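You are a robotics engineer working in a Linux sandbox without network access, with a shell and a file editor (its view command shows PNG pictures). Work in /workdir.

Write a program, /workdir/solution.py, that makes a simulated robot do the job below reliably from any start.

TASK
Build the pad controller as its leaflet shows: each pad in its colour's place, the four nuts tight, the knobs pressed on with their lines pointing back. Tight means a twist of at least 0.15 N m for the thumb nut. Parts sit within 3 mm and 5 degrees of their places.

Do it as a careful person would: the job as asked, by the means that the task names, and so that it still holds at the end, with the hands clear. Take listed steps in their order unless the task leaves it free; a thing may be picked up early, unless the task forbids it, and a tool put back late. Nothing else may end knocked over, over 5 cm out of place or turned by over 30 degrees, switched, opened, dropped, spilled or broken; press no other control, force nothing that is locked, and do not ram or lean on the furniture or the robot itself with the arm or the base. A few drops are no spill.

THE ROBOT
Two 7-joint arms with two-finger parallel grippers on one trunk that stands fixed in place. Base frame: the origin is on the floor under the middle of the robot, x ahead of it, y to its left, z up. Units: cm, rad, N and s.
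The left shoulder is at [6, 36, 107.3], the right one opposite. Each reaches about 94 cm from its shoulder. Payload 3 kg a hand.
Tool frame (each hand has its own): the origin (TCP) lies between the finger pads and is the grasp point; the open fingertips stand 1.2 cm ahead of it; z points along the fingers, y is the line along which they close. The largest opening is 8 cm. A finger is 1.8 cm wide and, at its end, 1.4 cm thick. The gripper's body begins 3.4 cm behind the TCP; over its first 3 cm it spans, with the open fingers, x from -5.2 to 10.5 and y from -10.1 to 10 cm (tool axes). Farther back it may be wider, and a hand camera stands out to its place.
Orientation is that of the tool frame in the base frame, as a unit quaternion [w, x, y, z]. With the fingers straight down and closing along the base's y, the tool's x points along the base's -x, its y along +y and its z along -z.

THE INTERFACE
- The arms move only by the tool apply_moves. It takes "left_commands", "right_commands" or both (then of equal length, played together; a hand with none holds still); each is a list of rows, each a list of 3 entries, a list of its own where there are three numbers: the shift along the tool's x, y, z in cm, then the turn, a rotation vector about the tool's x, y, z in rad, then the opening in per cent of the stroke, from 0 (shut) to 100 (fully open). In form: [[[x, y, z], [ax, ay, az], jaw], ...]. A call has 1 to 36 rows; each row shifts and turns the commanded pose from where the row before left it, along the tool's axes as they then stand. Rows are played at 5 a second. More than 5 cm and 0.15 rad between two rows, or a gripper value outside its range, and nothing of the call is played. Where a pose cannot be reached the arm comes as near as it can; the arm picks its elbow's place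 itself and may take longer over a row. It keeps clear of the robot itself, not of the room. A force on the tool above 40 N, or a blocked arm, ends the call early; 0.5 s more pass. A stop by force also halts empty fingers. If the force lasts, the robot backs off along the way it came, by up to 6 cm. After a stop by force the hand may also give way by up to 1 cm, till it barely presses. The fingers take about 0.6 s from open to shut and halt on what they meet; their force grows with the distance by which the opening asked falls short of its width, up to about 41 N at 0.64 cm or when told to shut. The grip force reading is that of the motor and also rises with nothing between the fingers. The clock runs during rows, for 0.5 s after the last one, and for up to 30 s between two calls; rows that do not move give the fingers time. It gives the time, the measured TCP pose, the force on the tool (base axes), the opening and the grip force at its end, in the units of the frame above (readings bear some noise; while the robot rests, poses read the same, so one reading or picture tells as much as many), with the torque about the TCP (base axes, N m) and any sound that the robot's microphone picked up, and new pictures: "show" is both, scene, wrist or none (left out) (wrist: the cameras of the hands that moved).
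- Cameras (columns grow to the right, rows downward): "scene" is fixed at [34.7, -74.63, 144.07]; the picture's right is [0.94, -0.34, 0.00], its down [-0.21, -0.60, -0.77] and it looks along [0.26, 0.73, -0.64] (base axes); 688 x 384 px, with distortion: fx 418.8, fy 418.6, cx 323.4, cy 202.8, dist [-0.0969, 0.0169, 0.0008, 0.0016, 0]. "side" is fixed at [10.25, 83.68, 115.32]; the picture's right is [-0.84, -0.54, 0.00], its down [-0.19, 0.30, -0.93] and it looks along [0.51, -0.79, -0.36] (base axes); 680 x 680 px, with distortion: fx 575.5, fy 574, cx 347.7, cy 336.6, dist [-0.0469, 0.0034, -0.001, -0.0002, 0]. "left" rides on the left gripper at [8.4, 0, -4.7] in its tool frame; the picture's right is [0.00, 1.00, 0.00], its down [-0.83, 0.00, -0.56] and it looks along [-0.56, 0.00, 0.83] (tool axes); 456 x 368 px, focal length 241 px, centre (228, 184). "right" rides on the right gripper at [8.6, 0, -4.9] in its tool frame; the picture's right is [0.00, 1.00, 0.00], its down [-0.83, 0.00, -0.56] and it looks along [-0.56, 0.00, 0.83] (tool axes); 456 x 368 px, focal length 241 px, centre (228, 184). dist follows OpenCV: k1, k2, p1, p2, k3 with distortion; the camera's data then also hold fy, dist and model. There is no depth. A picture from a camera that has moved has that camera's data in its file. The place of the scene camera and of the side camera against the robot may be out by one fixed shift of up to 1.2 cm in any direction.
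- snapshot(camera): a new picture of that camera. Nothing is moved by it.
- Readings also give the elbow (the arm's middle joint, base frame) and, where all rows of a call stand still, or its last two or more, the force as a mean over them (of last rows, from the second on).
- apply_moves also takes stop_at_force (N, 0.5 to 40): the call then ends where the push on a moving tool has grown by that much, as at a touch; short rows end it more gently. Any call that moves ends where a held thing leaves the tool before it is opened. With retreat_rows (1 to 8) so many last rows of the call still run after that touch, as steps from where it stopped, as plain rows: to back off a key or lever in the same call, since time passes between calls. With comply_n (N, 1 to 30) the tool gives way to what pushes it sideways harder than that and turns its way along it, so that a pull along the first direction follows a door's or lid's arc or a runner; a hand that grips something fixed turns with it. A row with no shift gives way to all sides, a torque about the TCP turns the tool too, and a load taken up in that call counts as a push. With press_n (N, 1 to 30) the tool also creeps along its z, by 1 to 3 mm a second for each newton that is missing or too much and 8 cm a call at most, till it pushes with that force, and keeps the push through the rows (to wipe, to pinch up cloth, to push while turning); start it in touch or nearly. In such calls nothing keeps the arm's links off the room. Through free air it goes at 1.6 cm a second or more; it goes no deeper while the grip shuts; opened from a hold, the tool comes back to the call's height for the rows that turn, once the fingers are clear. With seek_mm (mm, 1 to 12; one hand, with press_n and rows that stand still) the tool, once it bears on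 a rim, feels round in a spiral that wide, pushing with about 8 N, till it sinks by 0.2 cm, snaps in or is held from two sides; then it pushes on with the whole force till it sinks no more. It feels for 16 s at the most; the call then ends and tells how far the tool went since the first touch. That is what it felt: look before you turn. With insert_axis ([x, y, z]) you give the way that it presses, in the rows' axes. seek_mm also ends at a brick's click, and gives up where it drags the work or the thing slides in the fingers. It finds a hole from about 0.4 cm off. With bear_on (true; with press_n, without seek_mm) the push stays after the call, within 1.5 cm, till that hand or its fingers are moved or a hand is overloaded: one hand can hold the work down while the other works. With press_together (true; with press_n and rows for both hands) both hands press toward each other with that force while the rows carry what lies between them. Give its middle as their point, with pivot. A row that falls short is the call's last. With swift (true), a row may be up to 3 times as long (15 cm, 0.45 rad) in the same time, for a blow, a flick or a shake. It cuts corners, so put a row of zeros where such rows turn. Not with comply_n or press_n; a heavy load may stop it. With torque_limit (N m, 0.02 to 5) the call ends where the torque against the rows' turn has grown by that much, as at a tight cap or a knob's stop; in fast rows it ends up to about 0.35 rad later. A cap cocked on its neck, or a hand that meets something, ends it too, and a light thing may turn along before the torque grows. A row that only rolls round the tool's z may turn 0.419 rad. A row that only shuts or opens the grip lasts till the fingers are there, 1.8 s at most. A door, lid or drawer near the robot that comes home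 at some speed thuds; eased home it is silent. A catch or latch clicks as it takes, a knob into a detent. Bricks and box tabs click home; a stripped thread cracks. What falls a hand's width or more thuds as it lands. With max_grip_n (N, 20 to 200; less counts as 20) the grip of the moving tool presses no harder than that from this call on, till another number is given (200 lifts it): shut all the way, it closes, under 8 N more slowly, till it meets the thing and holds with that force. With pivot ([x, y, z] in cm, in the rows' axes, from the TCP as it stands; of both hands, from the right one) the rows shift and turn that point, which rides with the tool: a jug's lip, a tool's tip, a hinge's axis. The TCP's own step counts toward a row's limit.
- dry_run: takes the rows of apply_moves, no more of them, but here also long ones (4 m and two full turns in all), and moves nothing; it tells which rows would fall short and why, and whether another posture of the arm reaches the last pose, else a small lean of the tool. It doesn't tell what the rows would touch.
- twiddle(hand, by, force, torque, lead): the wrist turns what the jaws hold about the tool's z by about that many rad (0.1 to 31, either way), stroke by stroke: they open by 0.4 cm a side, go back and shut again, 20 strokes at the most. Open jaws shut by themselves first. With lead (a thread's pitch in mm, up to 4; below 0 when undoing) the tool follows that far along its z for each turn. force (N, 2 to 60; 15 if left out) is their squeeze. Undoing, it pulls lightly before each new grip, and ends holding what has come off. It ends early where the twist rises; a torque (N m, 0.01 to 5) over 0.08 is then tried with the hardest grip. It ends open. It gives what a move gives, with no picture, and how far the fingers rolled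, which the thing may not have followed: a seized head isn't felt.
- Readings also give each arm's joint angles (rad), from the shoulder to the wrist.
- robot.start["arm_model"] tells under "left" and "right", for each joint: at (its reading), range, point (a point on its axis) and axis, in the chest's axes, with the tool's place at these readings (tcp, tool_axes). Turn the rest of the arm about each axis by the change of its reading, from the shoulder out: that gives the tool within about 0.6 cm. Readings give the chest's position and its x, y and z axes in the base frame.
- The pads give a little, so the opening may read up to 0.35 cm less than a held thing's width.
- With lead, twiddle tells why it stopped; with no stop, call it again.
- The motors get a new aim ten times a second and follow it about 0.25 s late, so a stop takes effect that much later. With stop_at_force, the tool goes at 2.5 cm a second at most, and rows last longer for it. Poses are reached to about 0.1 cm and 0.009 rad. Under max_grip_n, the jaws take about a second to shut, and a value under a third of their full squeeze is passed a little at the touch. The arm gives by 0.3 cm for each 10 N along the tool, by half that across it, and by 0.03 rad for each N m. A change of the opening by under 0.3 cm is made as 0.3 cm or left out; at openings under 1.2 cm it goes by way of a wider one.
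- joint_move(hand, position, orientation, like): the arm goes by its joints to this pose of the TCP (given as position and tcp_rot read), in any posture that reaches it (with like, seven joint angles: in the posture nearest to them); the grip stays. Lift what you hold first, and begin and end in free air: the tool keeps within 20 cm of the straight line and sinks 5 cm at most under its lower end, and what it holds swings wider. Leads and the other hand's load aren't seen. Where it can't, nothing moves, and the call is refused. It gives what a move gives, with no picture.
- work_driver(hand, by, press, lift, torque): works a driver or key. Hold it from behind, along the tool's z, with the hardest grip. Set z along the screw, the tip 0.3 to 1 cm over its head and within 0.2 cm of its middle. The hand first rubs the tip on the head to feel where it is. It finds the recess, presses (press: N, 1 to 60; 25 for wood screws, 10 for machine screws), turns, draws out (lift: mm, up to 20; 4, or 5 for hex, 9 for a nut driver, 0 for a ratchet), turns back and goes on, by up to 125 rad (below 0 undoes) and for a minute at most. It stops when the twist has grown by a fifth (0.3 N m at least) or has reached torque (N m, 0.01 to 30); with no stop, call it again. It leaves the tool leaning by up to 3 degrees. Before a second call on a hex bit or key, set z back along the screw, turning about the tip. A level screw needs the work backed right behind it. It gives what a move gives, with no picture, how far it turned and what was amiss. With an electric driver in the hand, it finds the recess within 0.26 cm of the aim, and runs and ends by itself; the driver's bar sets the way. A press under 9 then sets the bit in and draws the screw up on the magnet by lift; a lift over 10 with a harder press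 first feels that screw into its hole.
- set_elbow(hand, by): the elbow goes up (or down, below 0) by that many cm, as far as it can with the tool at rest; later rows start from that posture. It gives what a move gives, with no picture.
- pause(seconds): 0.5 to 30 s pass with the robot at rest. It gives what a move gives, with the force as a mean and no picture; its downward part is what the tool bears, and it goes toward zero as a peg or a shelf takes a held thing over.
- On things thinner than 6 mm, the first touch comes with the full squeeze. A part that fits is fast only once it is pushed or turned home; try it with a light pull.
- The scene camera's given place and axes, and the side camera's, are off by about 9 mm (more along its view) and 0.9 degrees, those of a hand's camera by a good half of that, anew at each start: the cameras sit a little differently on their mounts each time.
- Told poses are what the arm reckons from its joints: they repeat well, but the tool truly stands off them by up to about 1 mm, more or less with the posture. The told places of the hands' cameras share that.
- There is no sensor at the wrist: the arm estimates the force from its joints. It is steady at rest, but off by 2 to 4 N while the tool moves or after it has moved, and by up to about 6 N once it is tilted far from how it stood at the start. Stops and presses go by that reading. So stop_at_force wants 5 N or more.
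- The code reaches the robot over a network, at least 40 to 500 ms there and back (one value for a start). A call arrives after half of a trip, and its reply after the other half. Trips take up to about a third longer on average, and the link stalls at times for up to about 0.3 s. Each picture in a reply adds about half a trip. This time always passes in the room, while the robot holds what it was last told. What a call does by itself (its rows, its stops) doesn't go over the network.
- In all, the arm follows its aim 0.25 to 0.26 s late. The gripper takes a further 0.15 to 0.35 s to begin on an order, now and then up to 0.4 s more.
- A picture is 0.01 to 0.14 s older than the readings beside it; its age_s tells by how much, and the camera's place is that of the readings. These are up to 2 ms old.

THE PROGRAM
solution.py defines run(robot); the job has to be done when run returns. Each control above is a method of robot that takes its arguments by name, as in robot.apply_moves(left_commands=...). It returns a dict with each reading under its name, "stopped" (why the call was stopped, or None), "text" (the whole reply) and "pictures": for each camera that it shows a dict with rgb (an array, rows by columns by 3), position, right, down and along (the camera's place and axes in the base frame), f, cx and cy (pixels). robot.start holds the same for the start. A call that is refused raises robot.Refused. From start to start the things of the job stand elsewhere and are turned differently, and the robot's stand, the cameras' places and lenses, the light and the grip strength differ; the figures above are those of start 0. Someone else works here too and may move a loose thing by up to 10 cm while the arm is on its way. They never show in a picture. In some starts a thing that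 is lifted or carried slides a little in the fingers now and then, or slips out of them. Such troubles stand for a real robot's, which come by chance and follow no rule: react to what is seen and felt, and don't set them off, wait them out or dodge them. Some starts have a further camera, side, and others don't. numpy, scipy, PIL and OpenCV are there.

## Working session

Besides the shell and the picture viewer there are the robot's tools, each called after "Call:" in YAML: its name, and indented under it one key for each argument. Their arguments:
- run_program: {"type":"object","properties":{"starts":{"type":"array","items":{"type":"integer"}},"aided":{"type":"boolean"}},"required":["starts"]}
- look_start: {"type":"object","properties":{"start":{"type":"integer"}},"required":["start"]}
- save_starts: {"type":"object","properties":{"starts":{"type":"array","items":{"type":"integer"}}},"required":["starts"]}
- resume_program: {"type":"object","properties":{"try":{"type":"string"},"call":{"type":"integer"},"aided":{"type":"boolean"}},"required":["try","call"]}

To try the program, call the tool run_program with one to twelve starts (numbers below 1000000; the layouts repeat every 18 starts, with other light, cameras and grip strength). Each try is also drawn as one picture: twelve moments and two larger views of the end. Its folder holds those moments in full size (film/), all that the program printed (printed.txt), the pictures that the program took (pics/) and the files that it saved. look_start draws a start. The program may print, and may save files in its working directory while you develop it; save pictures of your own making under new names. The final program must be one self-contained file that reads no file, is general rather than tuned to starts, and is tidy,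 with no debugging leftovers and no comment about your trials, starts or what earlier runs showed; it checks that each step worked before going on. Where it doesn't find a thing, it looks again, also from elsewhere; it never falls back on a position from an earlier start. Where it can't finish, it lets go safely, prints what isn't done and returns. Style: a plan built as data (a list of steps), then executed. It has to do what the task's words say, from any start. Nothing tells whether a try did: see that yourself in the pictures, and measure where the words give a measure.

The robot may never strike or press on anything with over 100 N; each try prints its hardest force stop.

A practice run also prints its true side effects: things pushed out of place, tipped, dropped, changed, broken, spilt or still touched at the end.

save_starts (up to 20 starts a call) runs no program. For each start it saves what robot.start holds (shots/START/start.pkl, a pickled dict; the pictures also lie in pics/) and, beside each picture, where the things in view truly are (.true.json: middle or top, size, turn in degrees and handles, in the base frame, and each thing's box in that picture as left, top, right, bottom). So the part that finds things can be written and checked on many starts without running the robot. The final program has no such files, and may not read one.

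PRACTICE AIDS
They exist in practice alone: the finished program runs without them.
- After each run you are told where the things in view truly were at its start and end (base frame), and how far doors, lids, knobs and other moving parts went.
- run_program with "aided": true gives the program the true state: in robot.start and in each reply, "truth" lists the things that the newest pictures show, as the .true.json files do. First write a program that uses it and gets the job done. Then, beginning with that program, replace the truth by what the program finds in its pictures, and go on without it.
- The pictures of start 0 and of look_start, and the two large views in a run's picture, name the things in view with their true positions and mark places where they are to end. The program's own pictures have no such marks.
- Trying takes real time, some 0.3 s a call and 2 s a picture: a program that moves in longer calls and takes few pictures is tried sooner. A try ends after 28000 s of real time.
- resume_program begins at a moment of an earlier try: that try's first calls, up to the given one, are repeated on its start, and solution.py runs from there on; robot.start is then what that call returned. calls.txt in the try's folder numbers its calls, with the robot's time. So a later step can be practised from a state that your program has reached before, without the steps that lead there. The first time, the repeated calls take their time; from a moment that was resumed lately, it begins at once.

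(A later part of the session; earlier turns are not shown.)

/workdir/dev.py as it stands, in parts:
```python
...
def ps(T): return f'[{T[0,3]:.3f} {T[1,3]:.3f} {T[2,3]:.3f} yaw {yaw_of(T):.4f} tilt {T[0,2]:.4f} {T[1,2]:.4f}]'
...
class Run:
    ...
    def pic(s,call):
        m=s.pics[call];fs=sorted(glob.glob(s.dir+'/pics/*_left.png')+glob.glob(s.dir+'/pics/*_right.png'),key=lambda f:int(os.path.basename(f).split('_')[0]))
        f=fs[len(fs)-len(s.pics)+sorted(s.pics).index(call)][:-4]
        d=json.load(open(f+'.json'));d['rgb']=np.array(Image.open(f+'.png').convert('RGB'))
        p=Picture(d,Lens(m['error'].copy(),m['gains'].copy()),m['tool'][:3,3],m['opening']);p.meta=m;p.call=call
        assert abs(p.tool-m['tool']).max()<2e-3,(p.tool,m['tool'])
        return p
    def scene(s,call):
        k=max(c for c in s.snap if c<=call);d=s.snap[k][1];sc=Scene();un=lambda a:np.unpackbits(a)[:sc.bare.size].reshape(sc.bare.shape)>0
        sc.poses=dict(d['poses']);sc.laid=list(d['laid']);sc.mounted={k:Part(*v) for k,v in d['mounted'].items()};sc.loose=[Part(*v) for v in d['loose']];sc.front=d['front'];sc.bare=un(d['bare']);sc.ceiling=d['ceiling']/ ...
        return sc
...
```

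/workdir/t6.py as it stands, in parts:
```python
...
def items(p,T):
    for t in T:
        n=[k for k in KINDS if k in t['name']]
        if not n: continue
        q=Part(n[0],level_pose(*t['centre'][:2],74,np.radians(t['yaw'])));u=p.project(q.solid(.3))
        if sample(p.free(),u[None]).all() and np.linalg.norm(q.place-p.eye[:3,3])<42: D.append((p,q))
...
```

```bash
cd /workdir; ls; cat mk.sh ed.py dev.py; cat exlib.py 2>/dev/null || cat src/z*.py; ls runs | tail -30
```

```text
__pycache__
base.py
dev.py
ed.py
ex1.py
ex10.py
ex11.py
ex12.py
ex13.py
ex2.py
ex3.py
ex4.py
ex5.py
ex6.py
ex7.py
ex8.py
ex9.py
exlib.py
kin.py
m1.py
m2.py
m3.py
m4.py
m5.py
m6.py
m7.py
m8.py
m9.py
meas.py
mk.sh
pics
runs
shots
solution.py
src
start0
t1.py
t2.py
t3.py
t4.py
t5.py
t6.py
t7.py
tmp
tools_m.py
#!/bin/bash
# usage: [R=run:call] mk.sh [experiment.py]
cd /workdir; cat src/[a-y]_*.py exlib.py > solution.py
if [ -n "$R" ]; then python - >> solution.py <<EOP
import pickle,glob,zlib,base64
r,c="$R".split(':');d=pickle.load(open(glob.glob(f'runs/{r}*/debug.pk')[0],'rb'))['snap'][int(c)][1]
print(f"import zlib,base64\\nRESTORE.append(pickle.loads(zlib.decompress(base64.b64decode({base64.b64encode(zlib.compress(pickle.dumps(d)))}))));CALL[0]={c}")
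EOP
fi
[ -n "$1" ] && cat $1 >> solution.py; python -m py_compile solution.py
def sub(f,a,b,n=1):
    s=open(f).read();assert s.count(a)>=1,(f,a);open(f,'w').write(s.replace(a,b) if n==0 else s.replace(a,b,n))
def cut(f,a,b,new):
    s=open(f).read();i=s.index(a);j=len(s) if b is None else s.index(b,i+1);open(f,'w').write(s[:i]+new+s[j:])
A,B,C,D,E,F,G=['/workdir/src/'+x for x in 'a_head.py b_picture.py c_hand.py d_sight.py e_scene.py f_moves.py g_job.py'.split()]
import glob,pickle,json,sys,os
for _f in sorted(glob.glob('/workdir/src/[a-y]_*.py')): exec(compile(open(_f).read(),_f,'exec'))
from tools_m import montage,pk
np.set_printoptions(suppress=True,precision=3,linewidth=200)
def lens_axes(data): return Rotation.from_matrix(np.stack([data['right'],data['down'],data['along']],axis=1)).as_matrix()
def mkpic(d,lens,opening=8,mount=(8.55,0,-4.8)):
    C=lens_axes(d);R=C@LENS_AXES.T
    return Picture(d,lens,d['position']-R@np.array(mount),opening)
def srgb(p,g=1): return (np.clip(p.light*g,0,1)**(1/2.2)*255).astype(np.uint8)
def overlay(p,items,k=2,g=1,held=(),gamma=np.asarray):
    I=cv2.resize(srgb(p,g),None,fx=k,fy=k,interpolation=cv2.INTER_CUBIC)
    fr=p.free(held)
    cs,_=cv2.findContours(cv2.resize(fr,None,fx=k,fy=k,interpolation=cv2.INTER_NEAREST),cv2.RETR_LIST,cv2.CHAIN_APPROX_NONE);cv2.drawContours(I,cs,-1,(0,255,0),1)
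    for shape,pose in items:
        if callable(shape): shape=shape(pose,p)
        f=search_edges(shape,pose,p,gamma(cv2.GaussianBlur(p.light,(0,0),.5)),fr,1.5);uv=edge_pixels(shape,pose,p,p.eye)[0]
        for u,q,s,gd in zip(uv,f.pixels,f.seen,f.good):
            if s: cv2.circle(I,tuple((u*k-.5).round().astype(int).tolist()),1,(255,0,255) if gd and np.linalg.norm(u-q)<.9 else (0,255,255),-1)
    return I
def crop(p,items,P,r=40,k=5,g=1,gamma=np.asarray,held=()):
    I=overlay(p,items,k,g,held,gamma);u=(p.project(np.array(P))*k).astype(int);I=cv2.copyMakeBorder(I,r*k,r*k,r*k,r*k,0)
    u=np.clip(u,0,np.array(p.raw.shape[1::-1])*k)
    return I[u[1]:u[1]+2*r*k,u[0]:u[0]+2*r*k]
def ps(T): return f'[{T[0,3]:.3f} {T[1,3]:.3f} {T[2,3]:.3f} yaw {yaw_of(T):.4f} tilt {T[0,2]:.4f} {T[1,2]:.4f}]'
def dims(make,x0,pose,pics,freedoms=LEVEL,spans=(3,2,2,1.5,1.5),gamma=np.asarray):
    from scipy.optimize import least_squares
    names=list(x0);x=np.array([x0[n] for n in names],float);n=len(names)
    poses=pose if isinstance(pose,list) else [pose]
    for span in spans:
        sh=make(**dict(zip(names,x)))
        F=[[search_edges(sh,T,p,gamma(cv2.GaussianBlur(p.light,(0,0),.5)),p.free(),span) for p in pics] for T in poses]
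        def st(v):
            out=[]
            for i,T in enumerate(poses):
                c=np.zeros(6);c[list(freedoms)]=v[n+i*len(freedoms):n+(i+1)*len(freedoms)];out.append(nudged(T,c))
            return out
        def res(v):
            s=make(**dict(zip(names,v[:n])))
            return np.concatenate([((edge_pixels(s,T,p,p.eye)[0]-f.pixels)*f.normals).sum(1)[f.good] for T,ff in zip(st(v),F) for p,f in zip(pics,ff)]+[(v[:n]-x)*.3,v[n:]*.3])
        s=least_squares(res,np.r_[x,np.zeros(len(freedoms)*len(poses))],loss='cauchy',f_scale=.3,max_nfev=20)
        x=s.x[:n];poses=st(s.x)
    print(len(s.fun),np.median(abs(s.fun)).round(3),{a:round(float(b),3) for a,b in zip(names,x)})
    for T in poses[:4]: print('   ',ps(T))
    return make(**dict(zip(names,x))),poses
def lp(run,tag,lens=None):
    d=pickle.load(open(glob.glob(f'/workdir/runs/{run:03d}_*/{tag}.pk')[0],'rb'))
    T=d['told'];lens=lens or Lens(d['error'].copy(),np.ones(3))
    return Picture(dict(f=d['f'],cx=d['mid'][0],cy=d['mid'][1],position=T[:3,3],right=T[:3,0],down=T[:3,1],along=T[:3,2],rgb=d['raw']),lens,d['tool'][:3,3],d['opening'])
def sh(run,tags,cols=3,scale=1.4,g=1.5,path='/workdir/tmp/m1.png'):
    montage([srgb(lp(run,t),g)[::-1,::-1] for t in tags.split()],cols,path,scale)
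def lq(path,lens=None):
    d=pickle.load(open(path,'rb'));T=d['told'];lens=lens or Lens(d['error'].copy(),np.ones(3))
    return Picture(dict(f=d['f'],cx=d['mid'][0],cy=d['mid'][1],position=T[:3,3],right=T[:3,0],down=T[:3,1],along=T[:3,2],rgb=d['raw']),lens,d['tool'][:3,3],d['opening'])
def data(s):
    d=glob.glob(f'/workdir/runs/0[12][90]_start{s}')[0];P={}
    for h in 'lr':
        lens=Lens(np.zeros(6),np.ones(3))
        for k in 'sc':
            for i in range(4): P[f'{h}{k}{i}']=lq(f'{d}/{h}{k}{i}.pk',lens)
    return P,pickle.load(open(f'{d}/truth.pk','rb'))
def ortho(p,z,x=(30,105),y=(-72,60),s=6):
    X,Y=np.meshgrid(np.arange(x[1],x[0],-1/s),np.arange(y[1],y[0],-1/s),indexing='ij')
    W=np.stack([X,Y,0*X+z],-1);uv=p.project(W);d=W-p.eye[:3,3]
    return sample(p.light,uv),sample(p.free(),uv)*(-d[...,2]/np.linalg.norm(d,axis=-1))
def mosaic(pics,z=74,**k):
    O=[ortho(p,z,**k) for p in pics];I=np.stack([o[0] for o in O]);b=np.argmax([o[1] for o in O],0)
    return (np.clip(np.take_along_axis(I,b[None,...,None],0)[0]*1.5,0,1)**(1/2.2)*255).astype(np.uint8)
COL=np.array([(255,0,0),(255,255,0),(0,0,255),(160,0,255),(0,160,0),(255,160,0),(110,80,50),(0,160,160),(255,90,0),(255,255,255),(0,0,0)],np.uint8)
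def cal(s):
    P,T=data(s);o=pickle.load(open('/workdir/tmp/res.pk','rb'))[s]
    for h in 'lr': P[h+'s0'].lens.error,P[h+'s0'].lens.gains=o[h]
    return P,T,o
from PIL import Image
class Run:
    def __init__(s,name):
        s.dir=glob.glob(f'/workdir/runs/{name}*')[0];d=pickle.load(open(s.dir+'/debug.pk','rb'));s.pics,s.snap=d['pics'],d['snap']
    def pic(s,call):
        m=s.pics[call];fs=sorted(glob.glob(s.dir+'/pics/*_left.png')+glob.glob(s.dir+'/pics/*_right.png'),key=lambda f:int(os.path.basename(f).split('_')[0]))
        f=fs[len(fs)-len(s.pics)+sorted(s.pics).index(call)][:-4]
        d=json.load(open(f+'.json'));d['rgb']=np.array(Image.open(f+'.png').convert('RGB'))
        p=Picture(d,Lens(m['error'].copy(),m['gains'].copy()),m['tool'][:3,3],m['opening']);p.meta=m;p.call=call
        assert abs(p.tool-m['tool']).max()<2e-3,(p.tool,m['tool'])
        return p
    def scene(s,call):
        k=max(c for c in s.snap if c<=call);d=s.snap[k][1];sc=Scene();un=lambda a:np.unpackbits(a)[:sc.bare.size].reshape(sc.bare.shape)>0
        sc.poses=dict(d['poses']);sc.laid=list(d['laid']);sc.mounted={k:Part(*v) for k,v in d['mounted'].items()};sc.loose=[Part(*v) for v in d['loose']];sc.front=d['front'];sc.bare=un(d['bare']);sc.ceiling=d['ceiling']/2 if 'ceiling' in d else sc.ceiling
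        return sc
    def show(s,calls,cols=3,scale=1.2,g=1.5,path='/workdir/tmp/m1.png'):
        montage([srgb(s.pic(c),g)[::-1,::-1] for c in calls],cols,path,scale)

def pcrop(p,part,r=28,k=5,g=1.5): return crop(p,[(partial(part_shape,part.name),part.pose)],part.place,r,k,g,LOOKS[part.name].tone)


# ---- debugging
import pickle,sys,traceback,time
np.set_printoptions(suppress=True,precision=3,linewidth=200)
LOG=open('log.txt','w');CALL=[0];PICS={};STATE={}
def log(*a): print(f'{CALL[0]:4d}',*a,file=LOG,flush=True)
def ps(T): return f'[{T[0,3]:.3f} {T[1,3]:.3f} {T[2,3]:.3f} y{yaw_of(T):.3f} t{T[0,2]:.3f} {T[1,2]:.3f}]'
class Spy:
    def __init__(s,r): s.r=r;s.start=r.start;s.Refused=r.Refused
    def __getattr__(s,n):
        def f(**k):
            CALL[0]+=1;r=getattr(s.r,n)(**k);STATE['reply']=r
            if r.get('truth'): STATE['truth']=r['truth']
            if r.get('stopped') or r.get('sound'): log('  STOP',n,r.get('stopped'),r.get('sound'))
            if n=='twiddle': log('  twiddle',r['text'][r['text'].find('fingers rolled'):].replace('\n','; ')[:200],r[k['hand']+'_position'],r[k['hand']+'_joint angles'][6],r[k['hand']+'_torque'])
            return r
        return f
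_picture=Hand.picture
def picture(h):
    p=_picture(h);tag=sys._getframe(1).f_code.co_name+'<'+sys._getframe(2).f_code.co_name
    PICS[CALL[0]]=dict(hand=h.name,tool=p.tool,opening=p.opening,error=h.lens.error.copy(),gains=h.lens.gains.copy(),tag=tag,load=h.load and tuple(h.load),truth=h.reply.get('truth'))
    p.call=CALL[0];log('  pic',h.name,tag,ps(p.tool));return p
Hand.picture=picture
_fit=fit
def fit(shape,pose,pictures,*a,**k):
    f=_fit(shape,pose,pictures,*a,**k);fr=sys._getframe(1)
    while fr.f_code.co_name.startswith('<') or fr.f_code.co_name=='fit_part': fr=fr.f_back
    if fr.f_code.co_name not in('sightings','pick','sits','examine','fit_any_way','check_in_hand'): log('  fit',fr.f_code.co_name,len(shape),ps(f.pose),'d',(f.pose-pose)[:3,3],f'{wrap(yaw_of(f.pose)-yaw_of(pose)):.3f} share {f.share:.2f} {f.count}')
    return f
_play=Hand.play
def play(h,*a,**k):
    try: return _play(h,*a,**k)
    finally:
        n=sys._getframe(1).f_code.co_name
        if n!='picture':
            if n=='go': n=sys._getframe(2).f_code.co_name
            m=-h.miss(a[-1]);log('    mv',h.name[0],n,h.pose[:3,3].round(2),'e',m[:3].round(2),m[3:].round(3),'F',h.force,'w',h.width)
Hand.play=play
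def trace(cls,name):
    f=getattr(cls,name)
    def g(self,*a,**k):
        sh=lambda x: x.name if isinstance(x,Hand) else f'{x.name}{ps(x.pose)}?{x.doubts}' if isinstance(x,Part) else ps(x) if getattr(x,'shape',0)==(4,4) else x
        log('>',name,*map(sh,a));return f(self,*a,**k)
    setattr(cls,name,g)
for n in 'examine pick set_aside measure drag pick_sheet bring_over retrieve locate_sheet put_back fit_on'.split(): trace(Builder,n)
for n in ('wiggle',): trace(Hand,n)
_fpart=fit_part
def fit_part(part,*a,**k):
    f=_fpart(part,*a,**k);n=sys._getframe(1).f_code.co_name
    if n in('pick','sits','examine'): log('  part',n,part.name,ps(f.pose),'d',(f.pose-part.pose)[:3,3],f'{wrap(yaw_of(f.pose)-yaw_of(part.pose)):.3f} share {f.share:.2f} {f.count}',tr(part.name,f.pose))
    return f
def tr(name,pose):
    T=[t for t in STATE.get('truth',[]) if name in t['name'] and 'centre' in t]
    t=min(T,key=lambda t:apart(t['centre'],pose[:3,3]),default=None)
    return '' if t is None else f"true {np.array(t['centre']).round(2)} {t.get('yaw')}"
_faw=fit_any_way
def fit_any_way(part,pictures,g):
    f=_faw(part,pictures,g);log('  anyway',part.name,ps(f.pose),f'tilt {tilt_of(f.pose):.2f} share {f.share:.2f} {f.count}',tr(part.name,f.pose));return f
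_cih=Builder.check_in_hand
def check_in_hand(b,hand,picture):
    o=hand.load;_cih(b,hand,picture);n=hand.load
    log('  inhand',n.name,'unseen' if n is o else '',n.pose[:3,3],'d',(n.pose-o.pose)[:3,3],turn_vector(n.pose[:3,:3]@o.pose[:3,:3].T))
Builder.check_in_hand=check_in_hand
_rec=Builder.recover
def recover(b):
    STATE['b']=b
    if RESTORE: restore(b,RESTORE.pop());raise Restored()
    STATE.setdefault('snap',{})[CALL[0]]=('',snapshot(b))
    try: _rec(b)
    except Trouble as t: log('!! in recover',t);raise
class Restored(Trouble): pass
Builder.recover=recover
def step(title,f):
    def g(b,*a):
        log('==',title,STATE.get('reply',{}).get('time_s'))
        try: return f(b,*a)
        except Trouble as t: log('!!',t);raise
    return g
def snapshot(b):
    s=b.scene;pk=np.packbits;P=lambda p:(p.name,p.pose,p.doubts)
    return dict(poses=dict(s.poses),laid=list(s.laid),mounted={k:P(p) for k,p in s.mounted.items()},loose=[P(p) for p in s.loose],front=s.front,bare=pk(s.bare),ceiling=(s.ceiling*2).astype(np.uint8),safe=None if b.safe is None else pk(b.safe),kept=pk(b.kept_clear),
      order=b.order,done=set(b.done),trestles=dict(b.trestles),fallen=[P(p) for p in b.fallen],stray=set(b.stray),hands=[(h.lens.error,h.lens.gains,h.rise,h.jaw,h.aim,h.load and tuple(h.load)) for h in b.hands])
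def restore(b,d):
    s=b.scene;un=lambda a:np.unpackbits(a)[:s.bare.size].reshape(s.bare.shape)>0
    s.poses,s.laid,s.front=d['poses'],d['laid'],d['front'];s.mounted={k:Part(*v) for k,v in d['mounted'].items()};s.loose=[Part(*v) for v in d['loose']];s.bare=un(d['bare']);s.ceiling=d['ceiling']/2
    b.safe,b.kept_clear,b.order,b.done,b.trestles,b.stray=un(d['safe']),un(d['kept']),d['order'],d['done'],d['trestles'],d['stray'];b.fallen=[Part(*v) for v in d['fallen']]
    for h,(e,g,rise,jaw,aim,load) in zip(b.hands,d['hands']):
        h.lens.error,h.lens.gains,h.rise,h.jaw,h.aim,h.load=e,g,rise,jaw,aim,load and Load(*load);h.read(h.reply)
RESTORE=[]
PLAN[:]=[Step(t,step(t,f),a) for t,f,a in PLAN]
_run=run
def run(robot):
    t0=time.time()
    try: _run(Spy(robot))
    except SystemExit: pass
    except Exception: log(traceback.format_exc());print(traceback.format_exc()[-600:])
    finally:
        print('calls',CALL[0],'pics',len(PICS),'sim',STATE['reply']['time_s'],'real',round(time.time()-t0),'cpu',round(time.process_time()))
        pickle.dump(dict(pics=PICS,snap=STATE.get('snap')),open('debug.pk','wb'))
018_start4
018_start5
018_start6
019_start18
019_start19
019_start20
019_start21
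019_start22
019_start23
019_start24
019_start25
019_start26
020_start27
020_start28
020_start29
020_start30
020_start31
020_start32
020_start33
020_start34
020_start35
021_start3
021_start4
022_start10
022_start2
022_start3
022_start4
023_start10
024_start10
025_start10
```

```bash
cd /workdir; grep -n "==\|!!\|twiddle\|fit bring_over\|inhand\|sits\|pic " runs/025_start10/log.txt | sed -n '/tighten nut 1/,$p' | cut -c1-260 | head -90; python - <<'E'
from dev import *
r=Run('025_start10');print(sorted(r.snap))
E
```

```text
343: 438 == tighten nut 1 890.9
346: 440   pic right look<examine [77.530 -41.330 89.828 y1.489 t-0.047 -0.561]
350: 442   pic right pick<g [77.270 -43.850 79.028 y1.508 t-0.030 -0.436]
369: 459   pic left look<examine [55.000 -13.620 89.772 y0.388 t-0.520 -0.211]
373: 461   pic left pick<g [50.990 -15.210 79.132 y0.402 t-0.004 0.002]
381: 467   pic left bring_over<g [71.220 14.150 80.832 y0.060 t0.001 -0.003]
382: 467   inhand nut  [ 0.088 -0.     1.589] d [-0.    -0.    -0.003] [-0. -0. -0.]
383: 467   fit bring_over 324 [66.063 3.052 76.663 y-1.578 t0.000 0.000] d [-0.026  0.019 -0.037] -0.001 share 0.92 34
394: 477   twiddle fingers rolled: 19.897; strokes: 7 [71.03, 14.14, 78.56] -3.382 [0.17, 0.05, 0.15]
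395: 478   twiddle fingers rolled: 15.708; strokes: 6 [70.97, 14.14, 78.47] -3.384 [0.09, 0.21, 0.04]
396: 479   STOP twiddle the twist at the wrist rose to the torque asked for None
397: 479   twiddle fingers rolled: 1.937; strokes: 4; stopped: the twist at the wrist rose to the torque asked for [70.99, 14.07, 78.42] -1.552 [0.07, 0.12, 0.02]
401: 483   pic left screw_nut<g [70.890 13.900 82.332 y-2.138 t0.014 0.028]
402: 483   part sits nut [70.983 14.063 76.663 y-0.061 t0.000 0.000] d [-0.159 -0.053  0.   ] -0.054 share 1.00 61 true [71.  14.1 77.5] -62.0
403: 483 == tighten nut 4 1139.3
407: 486   pic right look<examine [49.670 -43.070 89.868 y1.568 t-0.003 -0.560]
411: 488   pic right pick<g [49.680 -47.470 79.108 y0.012 t0.003 0.001]
419: 494   pic right bring_over<g [61.130 -7.990 80.888 y-0.034 t-0.003 0.003]
420: 494   inhand nut  [-0.014  0.     1.563] d [ 0.     0.    -0.045] [-0.  0.  0.]
421: 494   fit bring_over 324 [66.046 3.032 76.700 y-1.573 t0.000 0.000] d [-0.016 -0.021 -0.   ] 0.005 share 0.88 30
432: 504   twiddle fingers rolled: 16.232; strokes: 6 [61.11, -8.12, 78.61] 1.098 [-0.04, -0.27, 0.12]
433: 505   twiddle fingers rolled: 16.93; strokes: 6 [61.02, -8.08, 78.31] 2.042 [-0.03, -0.15, 0.29]
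434: 506   STOP twiddle the twist at the wrist rose to the torque asked for None
435: 506   twiddle fingers rolled: 8.639; strokes: 8; stopped: the twist at the wrist rose to the torque asked for [61.0, -8.07, 78.27] -2.218 [-0.04, -0.09, 0.03]
439: 510   pic right screw_nut<g [61.030 -8.110 82.208 y3.120 t-0.006 0.002]
440: 510   part sits nut [60.951 -8.072 76.700 y0.015 t0.000 0.000] d [-0.07  -0.015  0.   ] 0.017 share 0.98 60 true [61.  -8.1 77.5] 1.0
441: 510 == tighten nut 2 1382.6
444: 512   pic right look<examine [80.140 -26.290 89.788 y3.120 t0.561 -0.013]
448: 514   pic right pick<g [83.370 -26.660 79.138 y-2.850 t0.282 0.089]
466: 529   pic right look<examine [75.810 -30.410 89.878 y-2.878 t0.542 0.148]
470: 531   pic right pick<g [79.970 -29.170 79.138 y-2.885 t-0.002 0.003]
478: 537   pic right bring_over<g [71.120 -8.090 80.958 y0.970 t0.002 0.001]
479: 537   inhand nut  [ 0.014 -0.     1.64 ] d [-0.    -0.    -0.027] [ 0. -0.  0.]
480: 537   fit bring_over 324 [66.006 3.361 76.616 y-1.582 t0.000 0.000] d [-0.04   0.329 -0.084] -0.009 share 0.93 13
485: 541   pic right fit_on<g [70.890 -7.770 79.518 y0.962 t0.001 0.001]
486: 541   inhand nut  [ 0.014 -0.     1.638] d [-0.    -0.    -0.002] [-0.  0. -0.]
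490: 544   pic right fit_on<g [70.950 -7.800 79.528 y0.959 t0.004 0.003]
491: 544   inhand nut  [ 0.014 -0.     1.641] d [0.    0.    0.003] [-0.  0.  0.]
496: 548   twiddle fingers rolled: 18.326; strokes: 7 [71.0, -8.02, 78.77] 1.925 [0.07, -0.09, 0.22]
497: 549   twiddle fingers rolled: 15.708; strokes: 6 [70.99, -7.98, 78.48] 1.922 [-0.22, -0.18, 0.13]
498: 550   STOP twiddle the twist at the wrist rose to the torque asked for None
499: 550   twiddle fingers rolled: 4.695; strokes: 7; stopped: the twist at the wrist rose to the torque asked for [70.99, -8.0, 78.39] 0.609 [0.07, -0.11, 0.02]
503: 554   pic right screw_nut<g [71.050 -8.050 82.368 y-0.216 t-0.015 0.004]
504: 554   part sits nut [71.068 -8.001 76.616 y-2.109 t0.000 0.000] d [ 0.191 -0.205  0.   ] -0.003 share 0.67 41 true [71.  -8.1 77.5] -160.0
505: 554 == tighten nut 3 1640.4
508: 556   pic right look<examine [53.940 -25.780 89.898 y-0.212 t-0.553 0.120]
510: 558   pic right look<examine [48.820 -23.800 84.708 y-0.972 t0.003 0.006]
512: 560   pic right look<examine [48.880 -26.450 84.788 y1.030 t-0.005 -0.003]
514: 562   pic right look<examine [51.180 -25.260 84.758 y3.028 t0.000 -0.001]
518: 564   pic right pick<g [46.740 -25.130 78.158 y-3.133 t0.682 0.006]
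536: 579   pic right look<examine [42.340 -18.350 89.828 y2.491 t0.448 -0.336]
538: 581   pic right look<examine [45.090 -19.580 84.708 y-0.852 t0.003 -0.003]
540: 583   pic right look<examine [45.470 -22.190 84.678 y1.147 t-0.001 0.004]
542: 585   pic right look<examine [47.680 -20.790 84.758 y-3.140 t0.004 0.002]
546: 587   pic right pick<g [44.700 -21.590 78.858 y-2.626 t0.377 0.216]
565: 603   pic right look<examine [42.900 -22.270 89.938 y2.226 t0.344 -0.446]
567: 605   pic right look<examine [44.480 -24.460 84.758 y-0.959 t-0.000 -0.005]
569: 607   pic right look<examine [44.610 -27.030 84.758 y1.037 t-0.001 -0.000]
571: 609   pic right look<examine [46.930 -25.840 84.688 y3.046 t-0.002 0.002]
575: 611   pic right pick<g [43.830 -24.650 78.838 y2.580 t0.367 -0.229]
593: 626   pic right look<examine [43.390 -15.960 89.918 y2.089 t0.281 -0.486]
597: 628   pic right pick<g [45.370 -19.780 79.088 y2.086 t-0.003 0.001]
606: 633 !! the nut has slipped out of the fingers
609: 635   pic right look<retrieve [50.210 -3.070 93.098 y1.787 t0.122 -0.548]
612: 637   pic right look<examine [48.450 -6.190 89.888 y1.787 t0.121 -0.551]
614: 639   pic right look<examine [48.320 -9.540 84.728 y-0.679 t0.002 -0.003]
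616: 641   pic right look<examine [49.090 -11.920 84.768 y1.314 t-0.003 0.002]
618: 643   pic right look<examine [50.940 -10.220 84.788 y-2.967 t0.000 -0.003]
620: 643 == tighten nut 3 1843.5
623: 645   pic right look<examine [45.170 -11.290 89.818 y-2.968 t0.560 0.101]
627: 647   pic right pick<g [49.450 -10.510 79.078 y-2.948 t-0.001 0.004]
635: 653   pic right bring_over<g [61.200 14.490 80.878 y3.065 t0.003 0.001]
636: 653   inhand nut  [-0.047 -0.     1.581] d [ 0.    -0.    -0.026] [ 0. -0.  0.]
637: 653   fit bring_over 324 [65.170 3.270 75.927 y-1.568 t0.000 0.000] d [-0.836 -0.091 -0.773] 0.014 share 0.77 27
638: 653 !! the plate isn't where it was
649: 662 == tighten nut 3 1879.5
652: 664   pic right look<examine [49.670 14.450 89.888 y3.137 t0.565 -0.000]
656: 666   pic right pick<g [53.910 14.630 79.108 y-3.084 t-0.004 0.003]
664: 672   pic right bring_over<g [61.130 14.470 80.938 y0.005 t0.006 -0.000]
665: 672   inhand nut  [-0.028 -0.     1.635] d [-0.    -0.    -0.003] [0. 0. 0.]
666: 672   fit bring_over 324 [66.241 2.934 76.486 y-1.598 t0.000 0.000] d [ 0.235 -0.427 -0.214] -0.015 share 0.85 17
674: 679   pic right fit_on<g [61.610 14.160 79.428 y-0.005 t0.006 0.001]
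675: 679   inhand nut  [-0.028 -0.     1.637] d [ 0.    -0.     0.002] [ 0.  0. -0.]
679: 682   pic right fit_on<g [61.540 14.120 79.108 y-0.005 t-0.000 -0.003]
680: 682   inhand nut  [-0.028  0.     1.639] d [-0.     0.     0.002] [-0.  0. -0.]
684: 685   pic right fit_on<g [61.590 14.170 79.118 y-0.006 t0.001 -0.001]
685: 685   inhand nut  [-0.028  0.     1.637] d [-0.    -0.    -0.002] [0. 0. 0.]
689: 688   pic right fit_on<g [61.620 14.200 79.118 y-0.008 t-0.001 0.002]
690: 688   inhand nut  [-0.028  0.     1.636] d [ 0.     0.    -0.001] [ 0.  0. -0.]
691: 688 !! the nut doesn't go into its place
[188, 189, 221, 243, 269, 293, 315, 353, 379, 403, 438, 483, 510, 554, 633, 653, 688, 708, 727]
```

```bash
cd /workdir; cat > t8.py <<'E'
from dev import *
r=Run('025_start10')
calls=[c for c,m in r.pics.items() if m['tag'].startswith('bring_over') and c>438]
T=r.pics[calls[0]]['truth']
for t in T: print({k:v for k,v in t.items() if k not in('box',)})
for c in calls:
    p=r.pic(c);sc=r.scene(c);T=p.meta['truth']
    t=[t for t in T if 'plate' in t['name']]
    print(c,[(x.get('centre'),x.get('yaw')) for x in t],ps(sc.poses['plate']))
E
python t8.py
```

```text
{'name': 'pad circuit board', 'centre': [66.1, 3.0, 76.9], 'size': [24.8, 14.6, 2.5], 'yaw': -90.0, 'tilt': 0, 'foot_top_z': [75.6, 78.1]}
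{'name': 'face plate', 'centre': [66.1, 3.0, 76.6], 'size': [24.8, 14.6, 0.2], 'yaw': -90.0, 'tilt': 0, 'foot_top_z': [76.5, 76.7]}
{'name': 'yellow drum pad', 'centre': [66.2, 9.6, 76.5], 'size': [3.3, 3.3, 1.5], 'yaw': 180.0, 'tilt': 0, 'foot_top_z': [75.8, 77.3]}
{'name': 'purple drum pad', 'centre': [66.1, 5.2, 76.5], 'size': [3.3, 3.3, 1.5], 'yaw': 180.0, 'tilt': 0, 'foot_top_z': [75.8, 77.3]}
{'name': 'purple drum pad', 'centre': [66.1, 0.9, 76.5], 'size': [3.3, 3.3, 1.5], 'yaw': -90.0, 'tilt': 0, 'foot_top_z': [75.8, 77.3]}
{'name': 'blue drum pad', 'centre': [66.1, -3.6, 76.5], 'size': [3.3, 3.3, 1.5], 'yaw': -90.0, 'tilt': 0, 'foot_top_z': [75.8, 77.3]}
{'name': 'red drum pad', 'centre': [61.8, 9.7, 76.5], 'size': [3.3, 3.3, 1.5], 'yaw': 180.0, 'tilt': 0, 'foot_top_z': [75.8, 77.3]}
{'name': 'yellow drum pad', 'centre': [61.7, 5.2, 76.5], 'size': [3.3, 3.3, 1.5], 'yaw': 180.0, 'tilt': 0, 'foot_top_z': [75.8, 77.3]}
{'name': 'red drum pad', 'centre': [61.7, 0.9, 76.5], 'size': [3.3, 3.3, 1.5], 'yaw': -91.0, 'tilt': 0, 'foot_top_z': [75.8, 77.3]}
{'name': 'blue drum pad', 'centre': [61.7, -3.6, 76.5], 'size': [3.3, 3.3, 1.5], 'yaw': 179.0, 'tilt': 0, 'foot_top_z': [75.8, 77.3]}
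{'name': 'thumb nut', 'centre': [49.7, -47.5, 74.7], 'size': [1.9, 1.9, 1.5], 'yaw': 13.0, 'tilt': 0, 'foot_top_z': [74.0, 75.5]}
{'name': 'thumb nut', 'centre': [49.6, -25.1, 74.7], 'size': [1.9, 1.9, 1.5], 'yaw': -169.0, 'tilt': 180, 'foot_top_z': [74.0, 75.5]}
{'name': 'thumb nut', 'centre': [84.6, -26.4, 74.7], 'size': [1.9, 1.9, 1.5], 'yaw': -3.0, 'tilt': 0, 'foot_top_z': [74.0, 75.5]}
{'name': 'thumb nut', 'centre': [71.2, 14.1, 80.0], 'size': [1.9, 1.9, 1.5], 'yaw': -50.0, 'tilt': 0, 'foot_top_z': [79.2, 80.8]}
{'name': 'black knob', 'centre': [50.9, 37.9, 74.9], 'size': [2.0, 2.0, 1.8], 'yaw': 37.0, 'tilt': 0, 'foot_top_z': [74.0, 75.8]}
{'name': 'black knob', 'centre': [65.8, 41.6, 74.9], 'size': [2.0, 2.0, 1.8], 'yaw': -83.0, 'tilt': 0, 'foot_top_z': [74.0, 75.8]}
467 [([66.1, 3.0, 76.6], -90.0)] [66.089 3.033 76.700 yaw -1.5769 tilt 0.0000 -0.0000]
494 [([66.0, 3.0, 76.6], -90.0)] [66.063 3.052 76.700 yaw -1.5780 tilt 0.0000 0.0000]
537 [([66.0, 3.0, 76.6], -90.0)] [66.046 3.032 76.700 yaw -1.5731 tilt 0.0000 0.0000]
653 [([66.0, 3.0, 76.6], -90.0)] [66.006 3.361 76.700 yaw -1.5824 tilt 0.0000 0.0000]
672 [([66.0, 3.0, 76.6], -90.0)] [66.006 3.361 76.700 yaw -1.5824 tilt 0.0000 0.0000]
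708 [([65.9, 3.0, 76.6], -89.0)] [66.241 2.934 76.700 yaw -1.5977 tilt 0.0000 0.0000]
727 [([65.9, 3.0, 76.6], -89.0)] [66.241 2.934 76.700 yaw -1.5977 tilt 0.0000 0.0000]
746 [([65.9, 3.0, 76.6], -89.0)] [66.241 2.934 76.700 yaw -1.5977 tilt 0.0000 0.0000]
```

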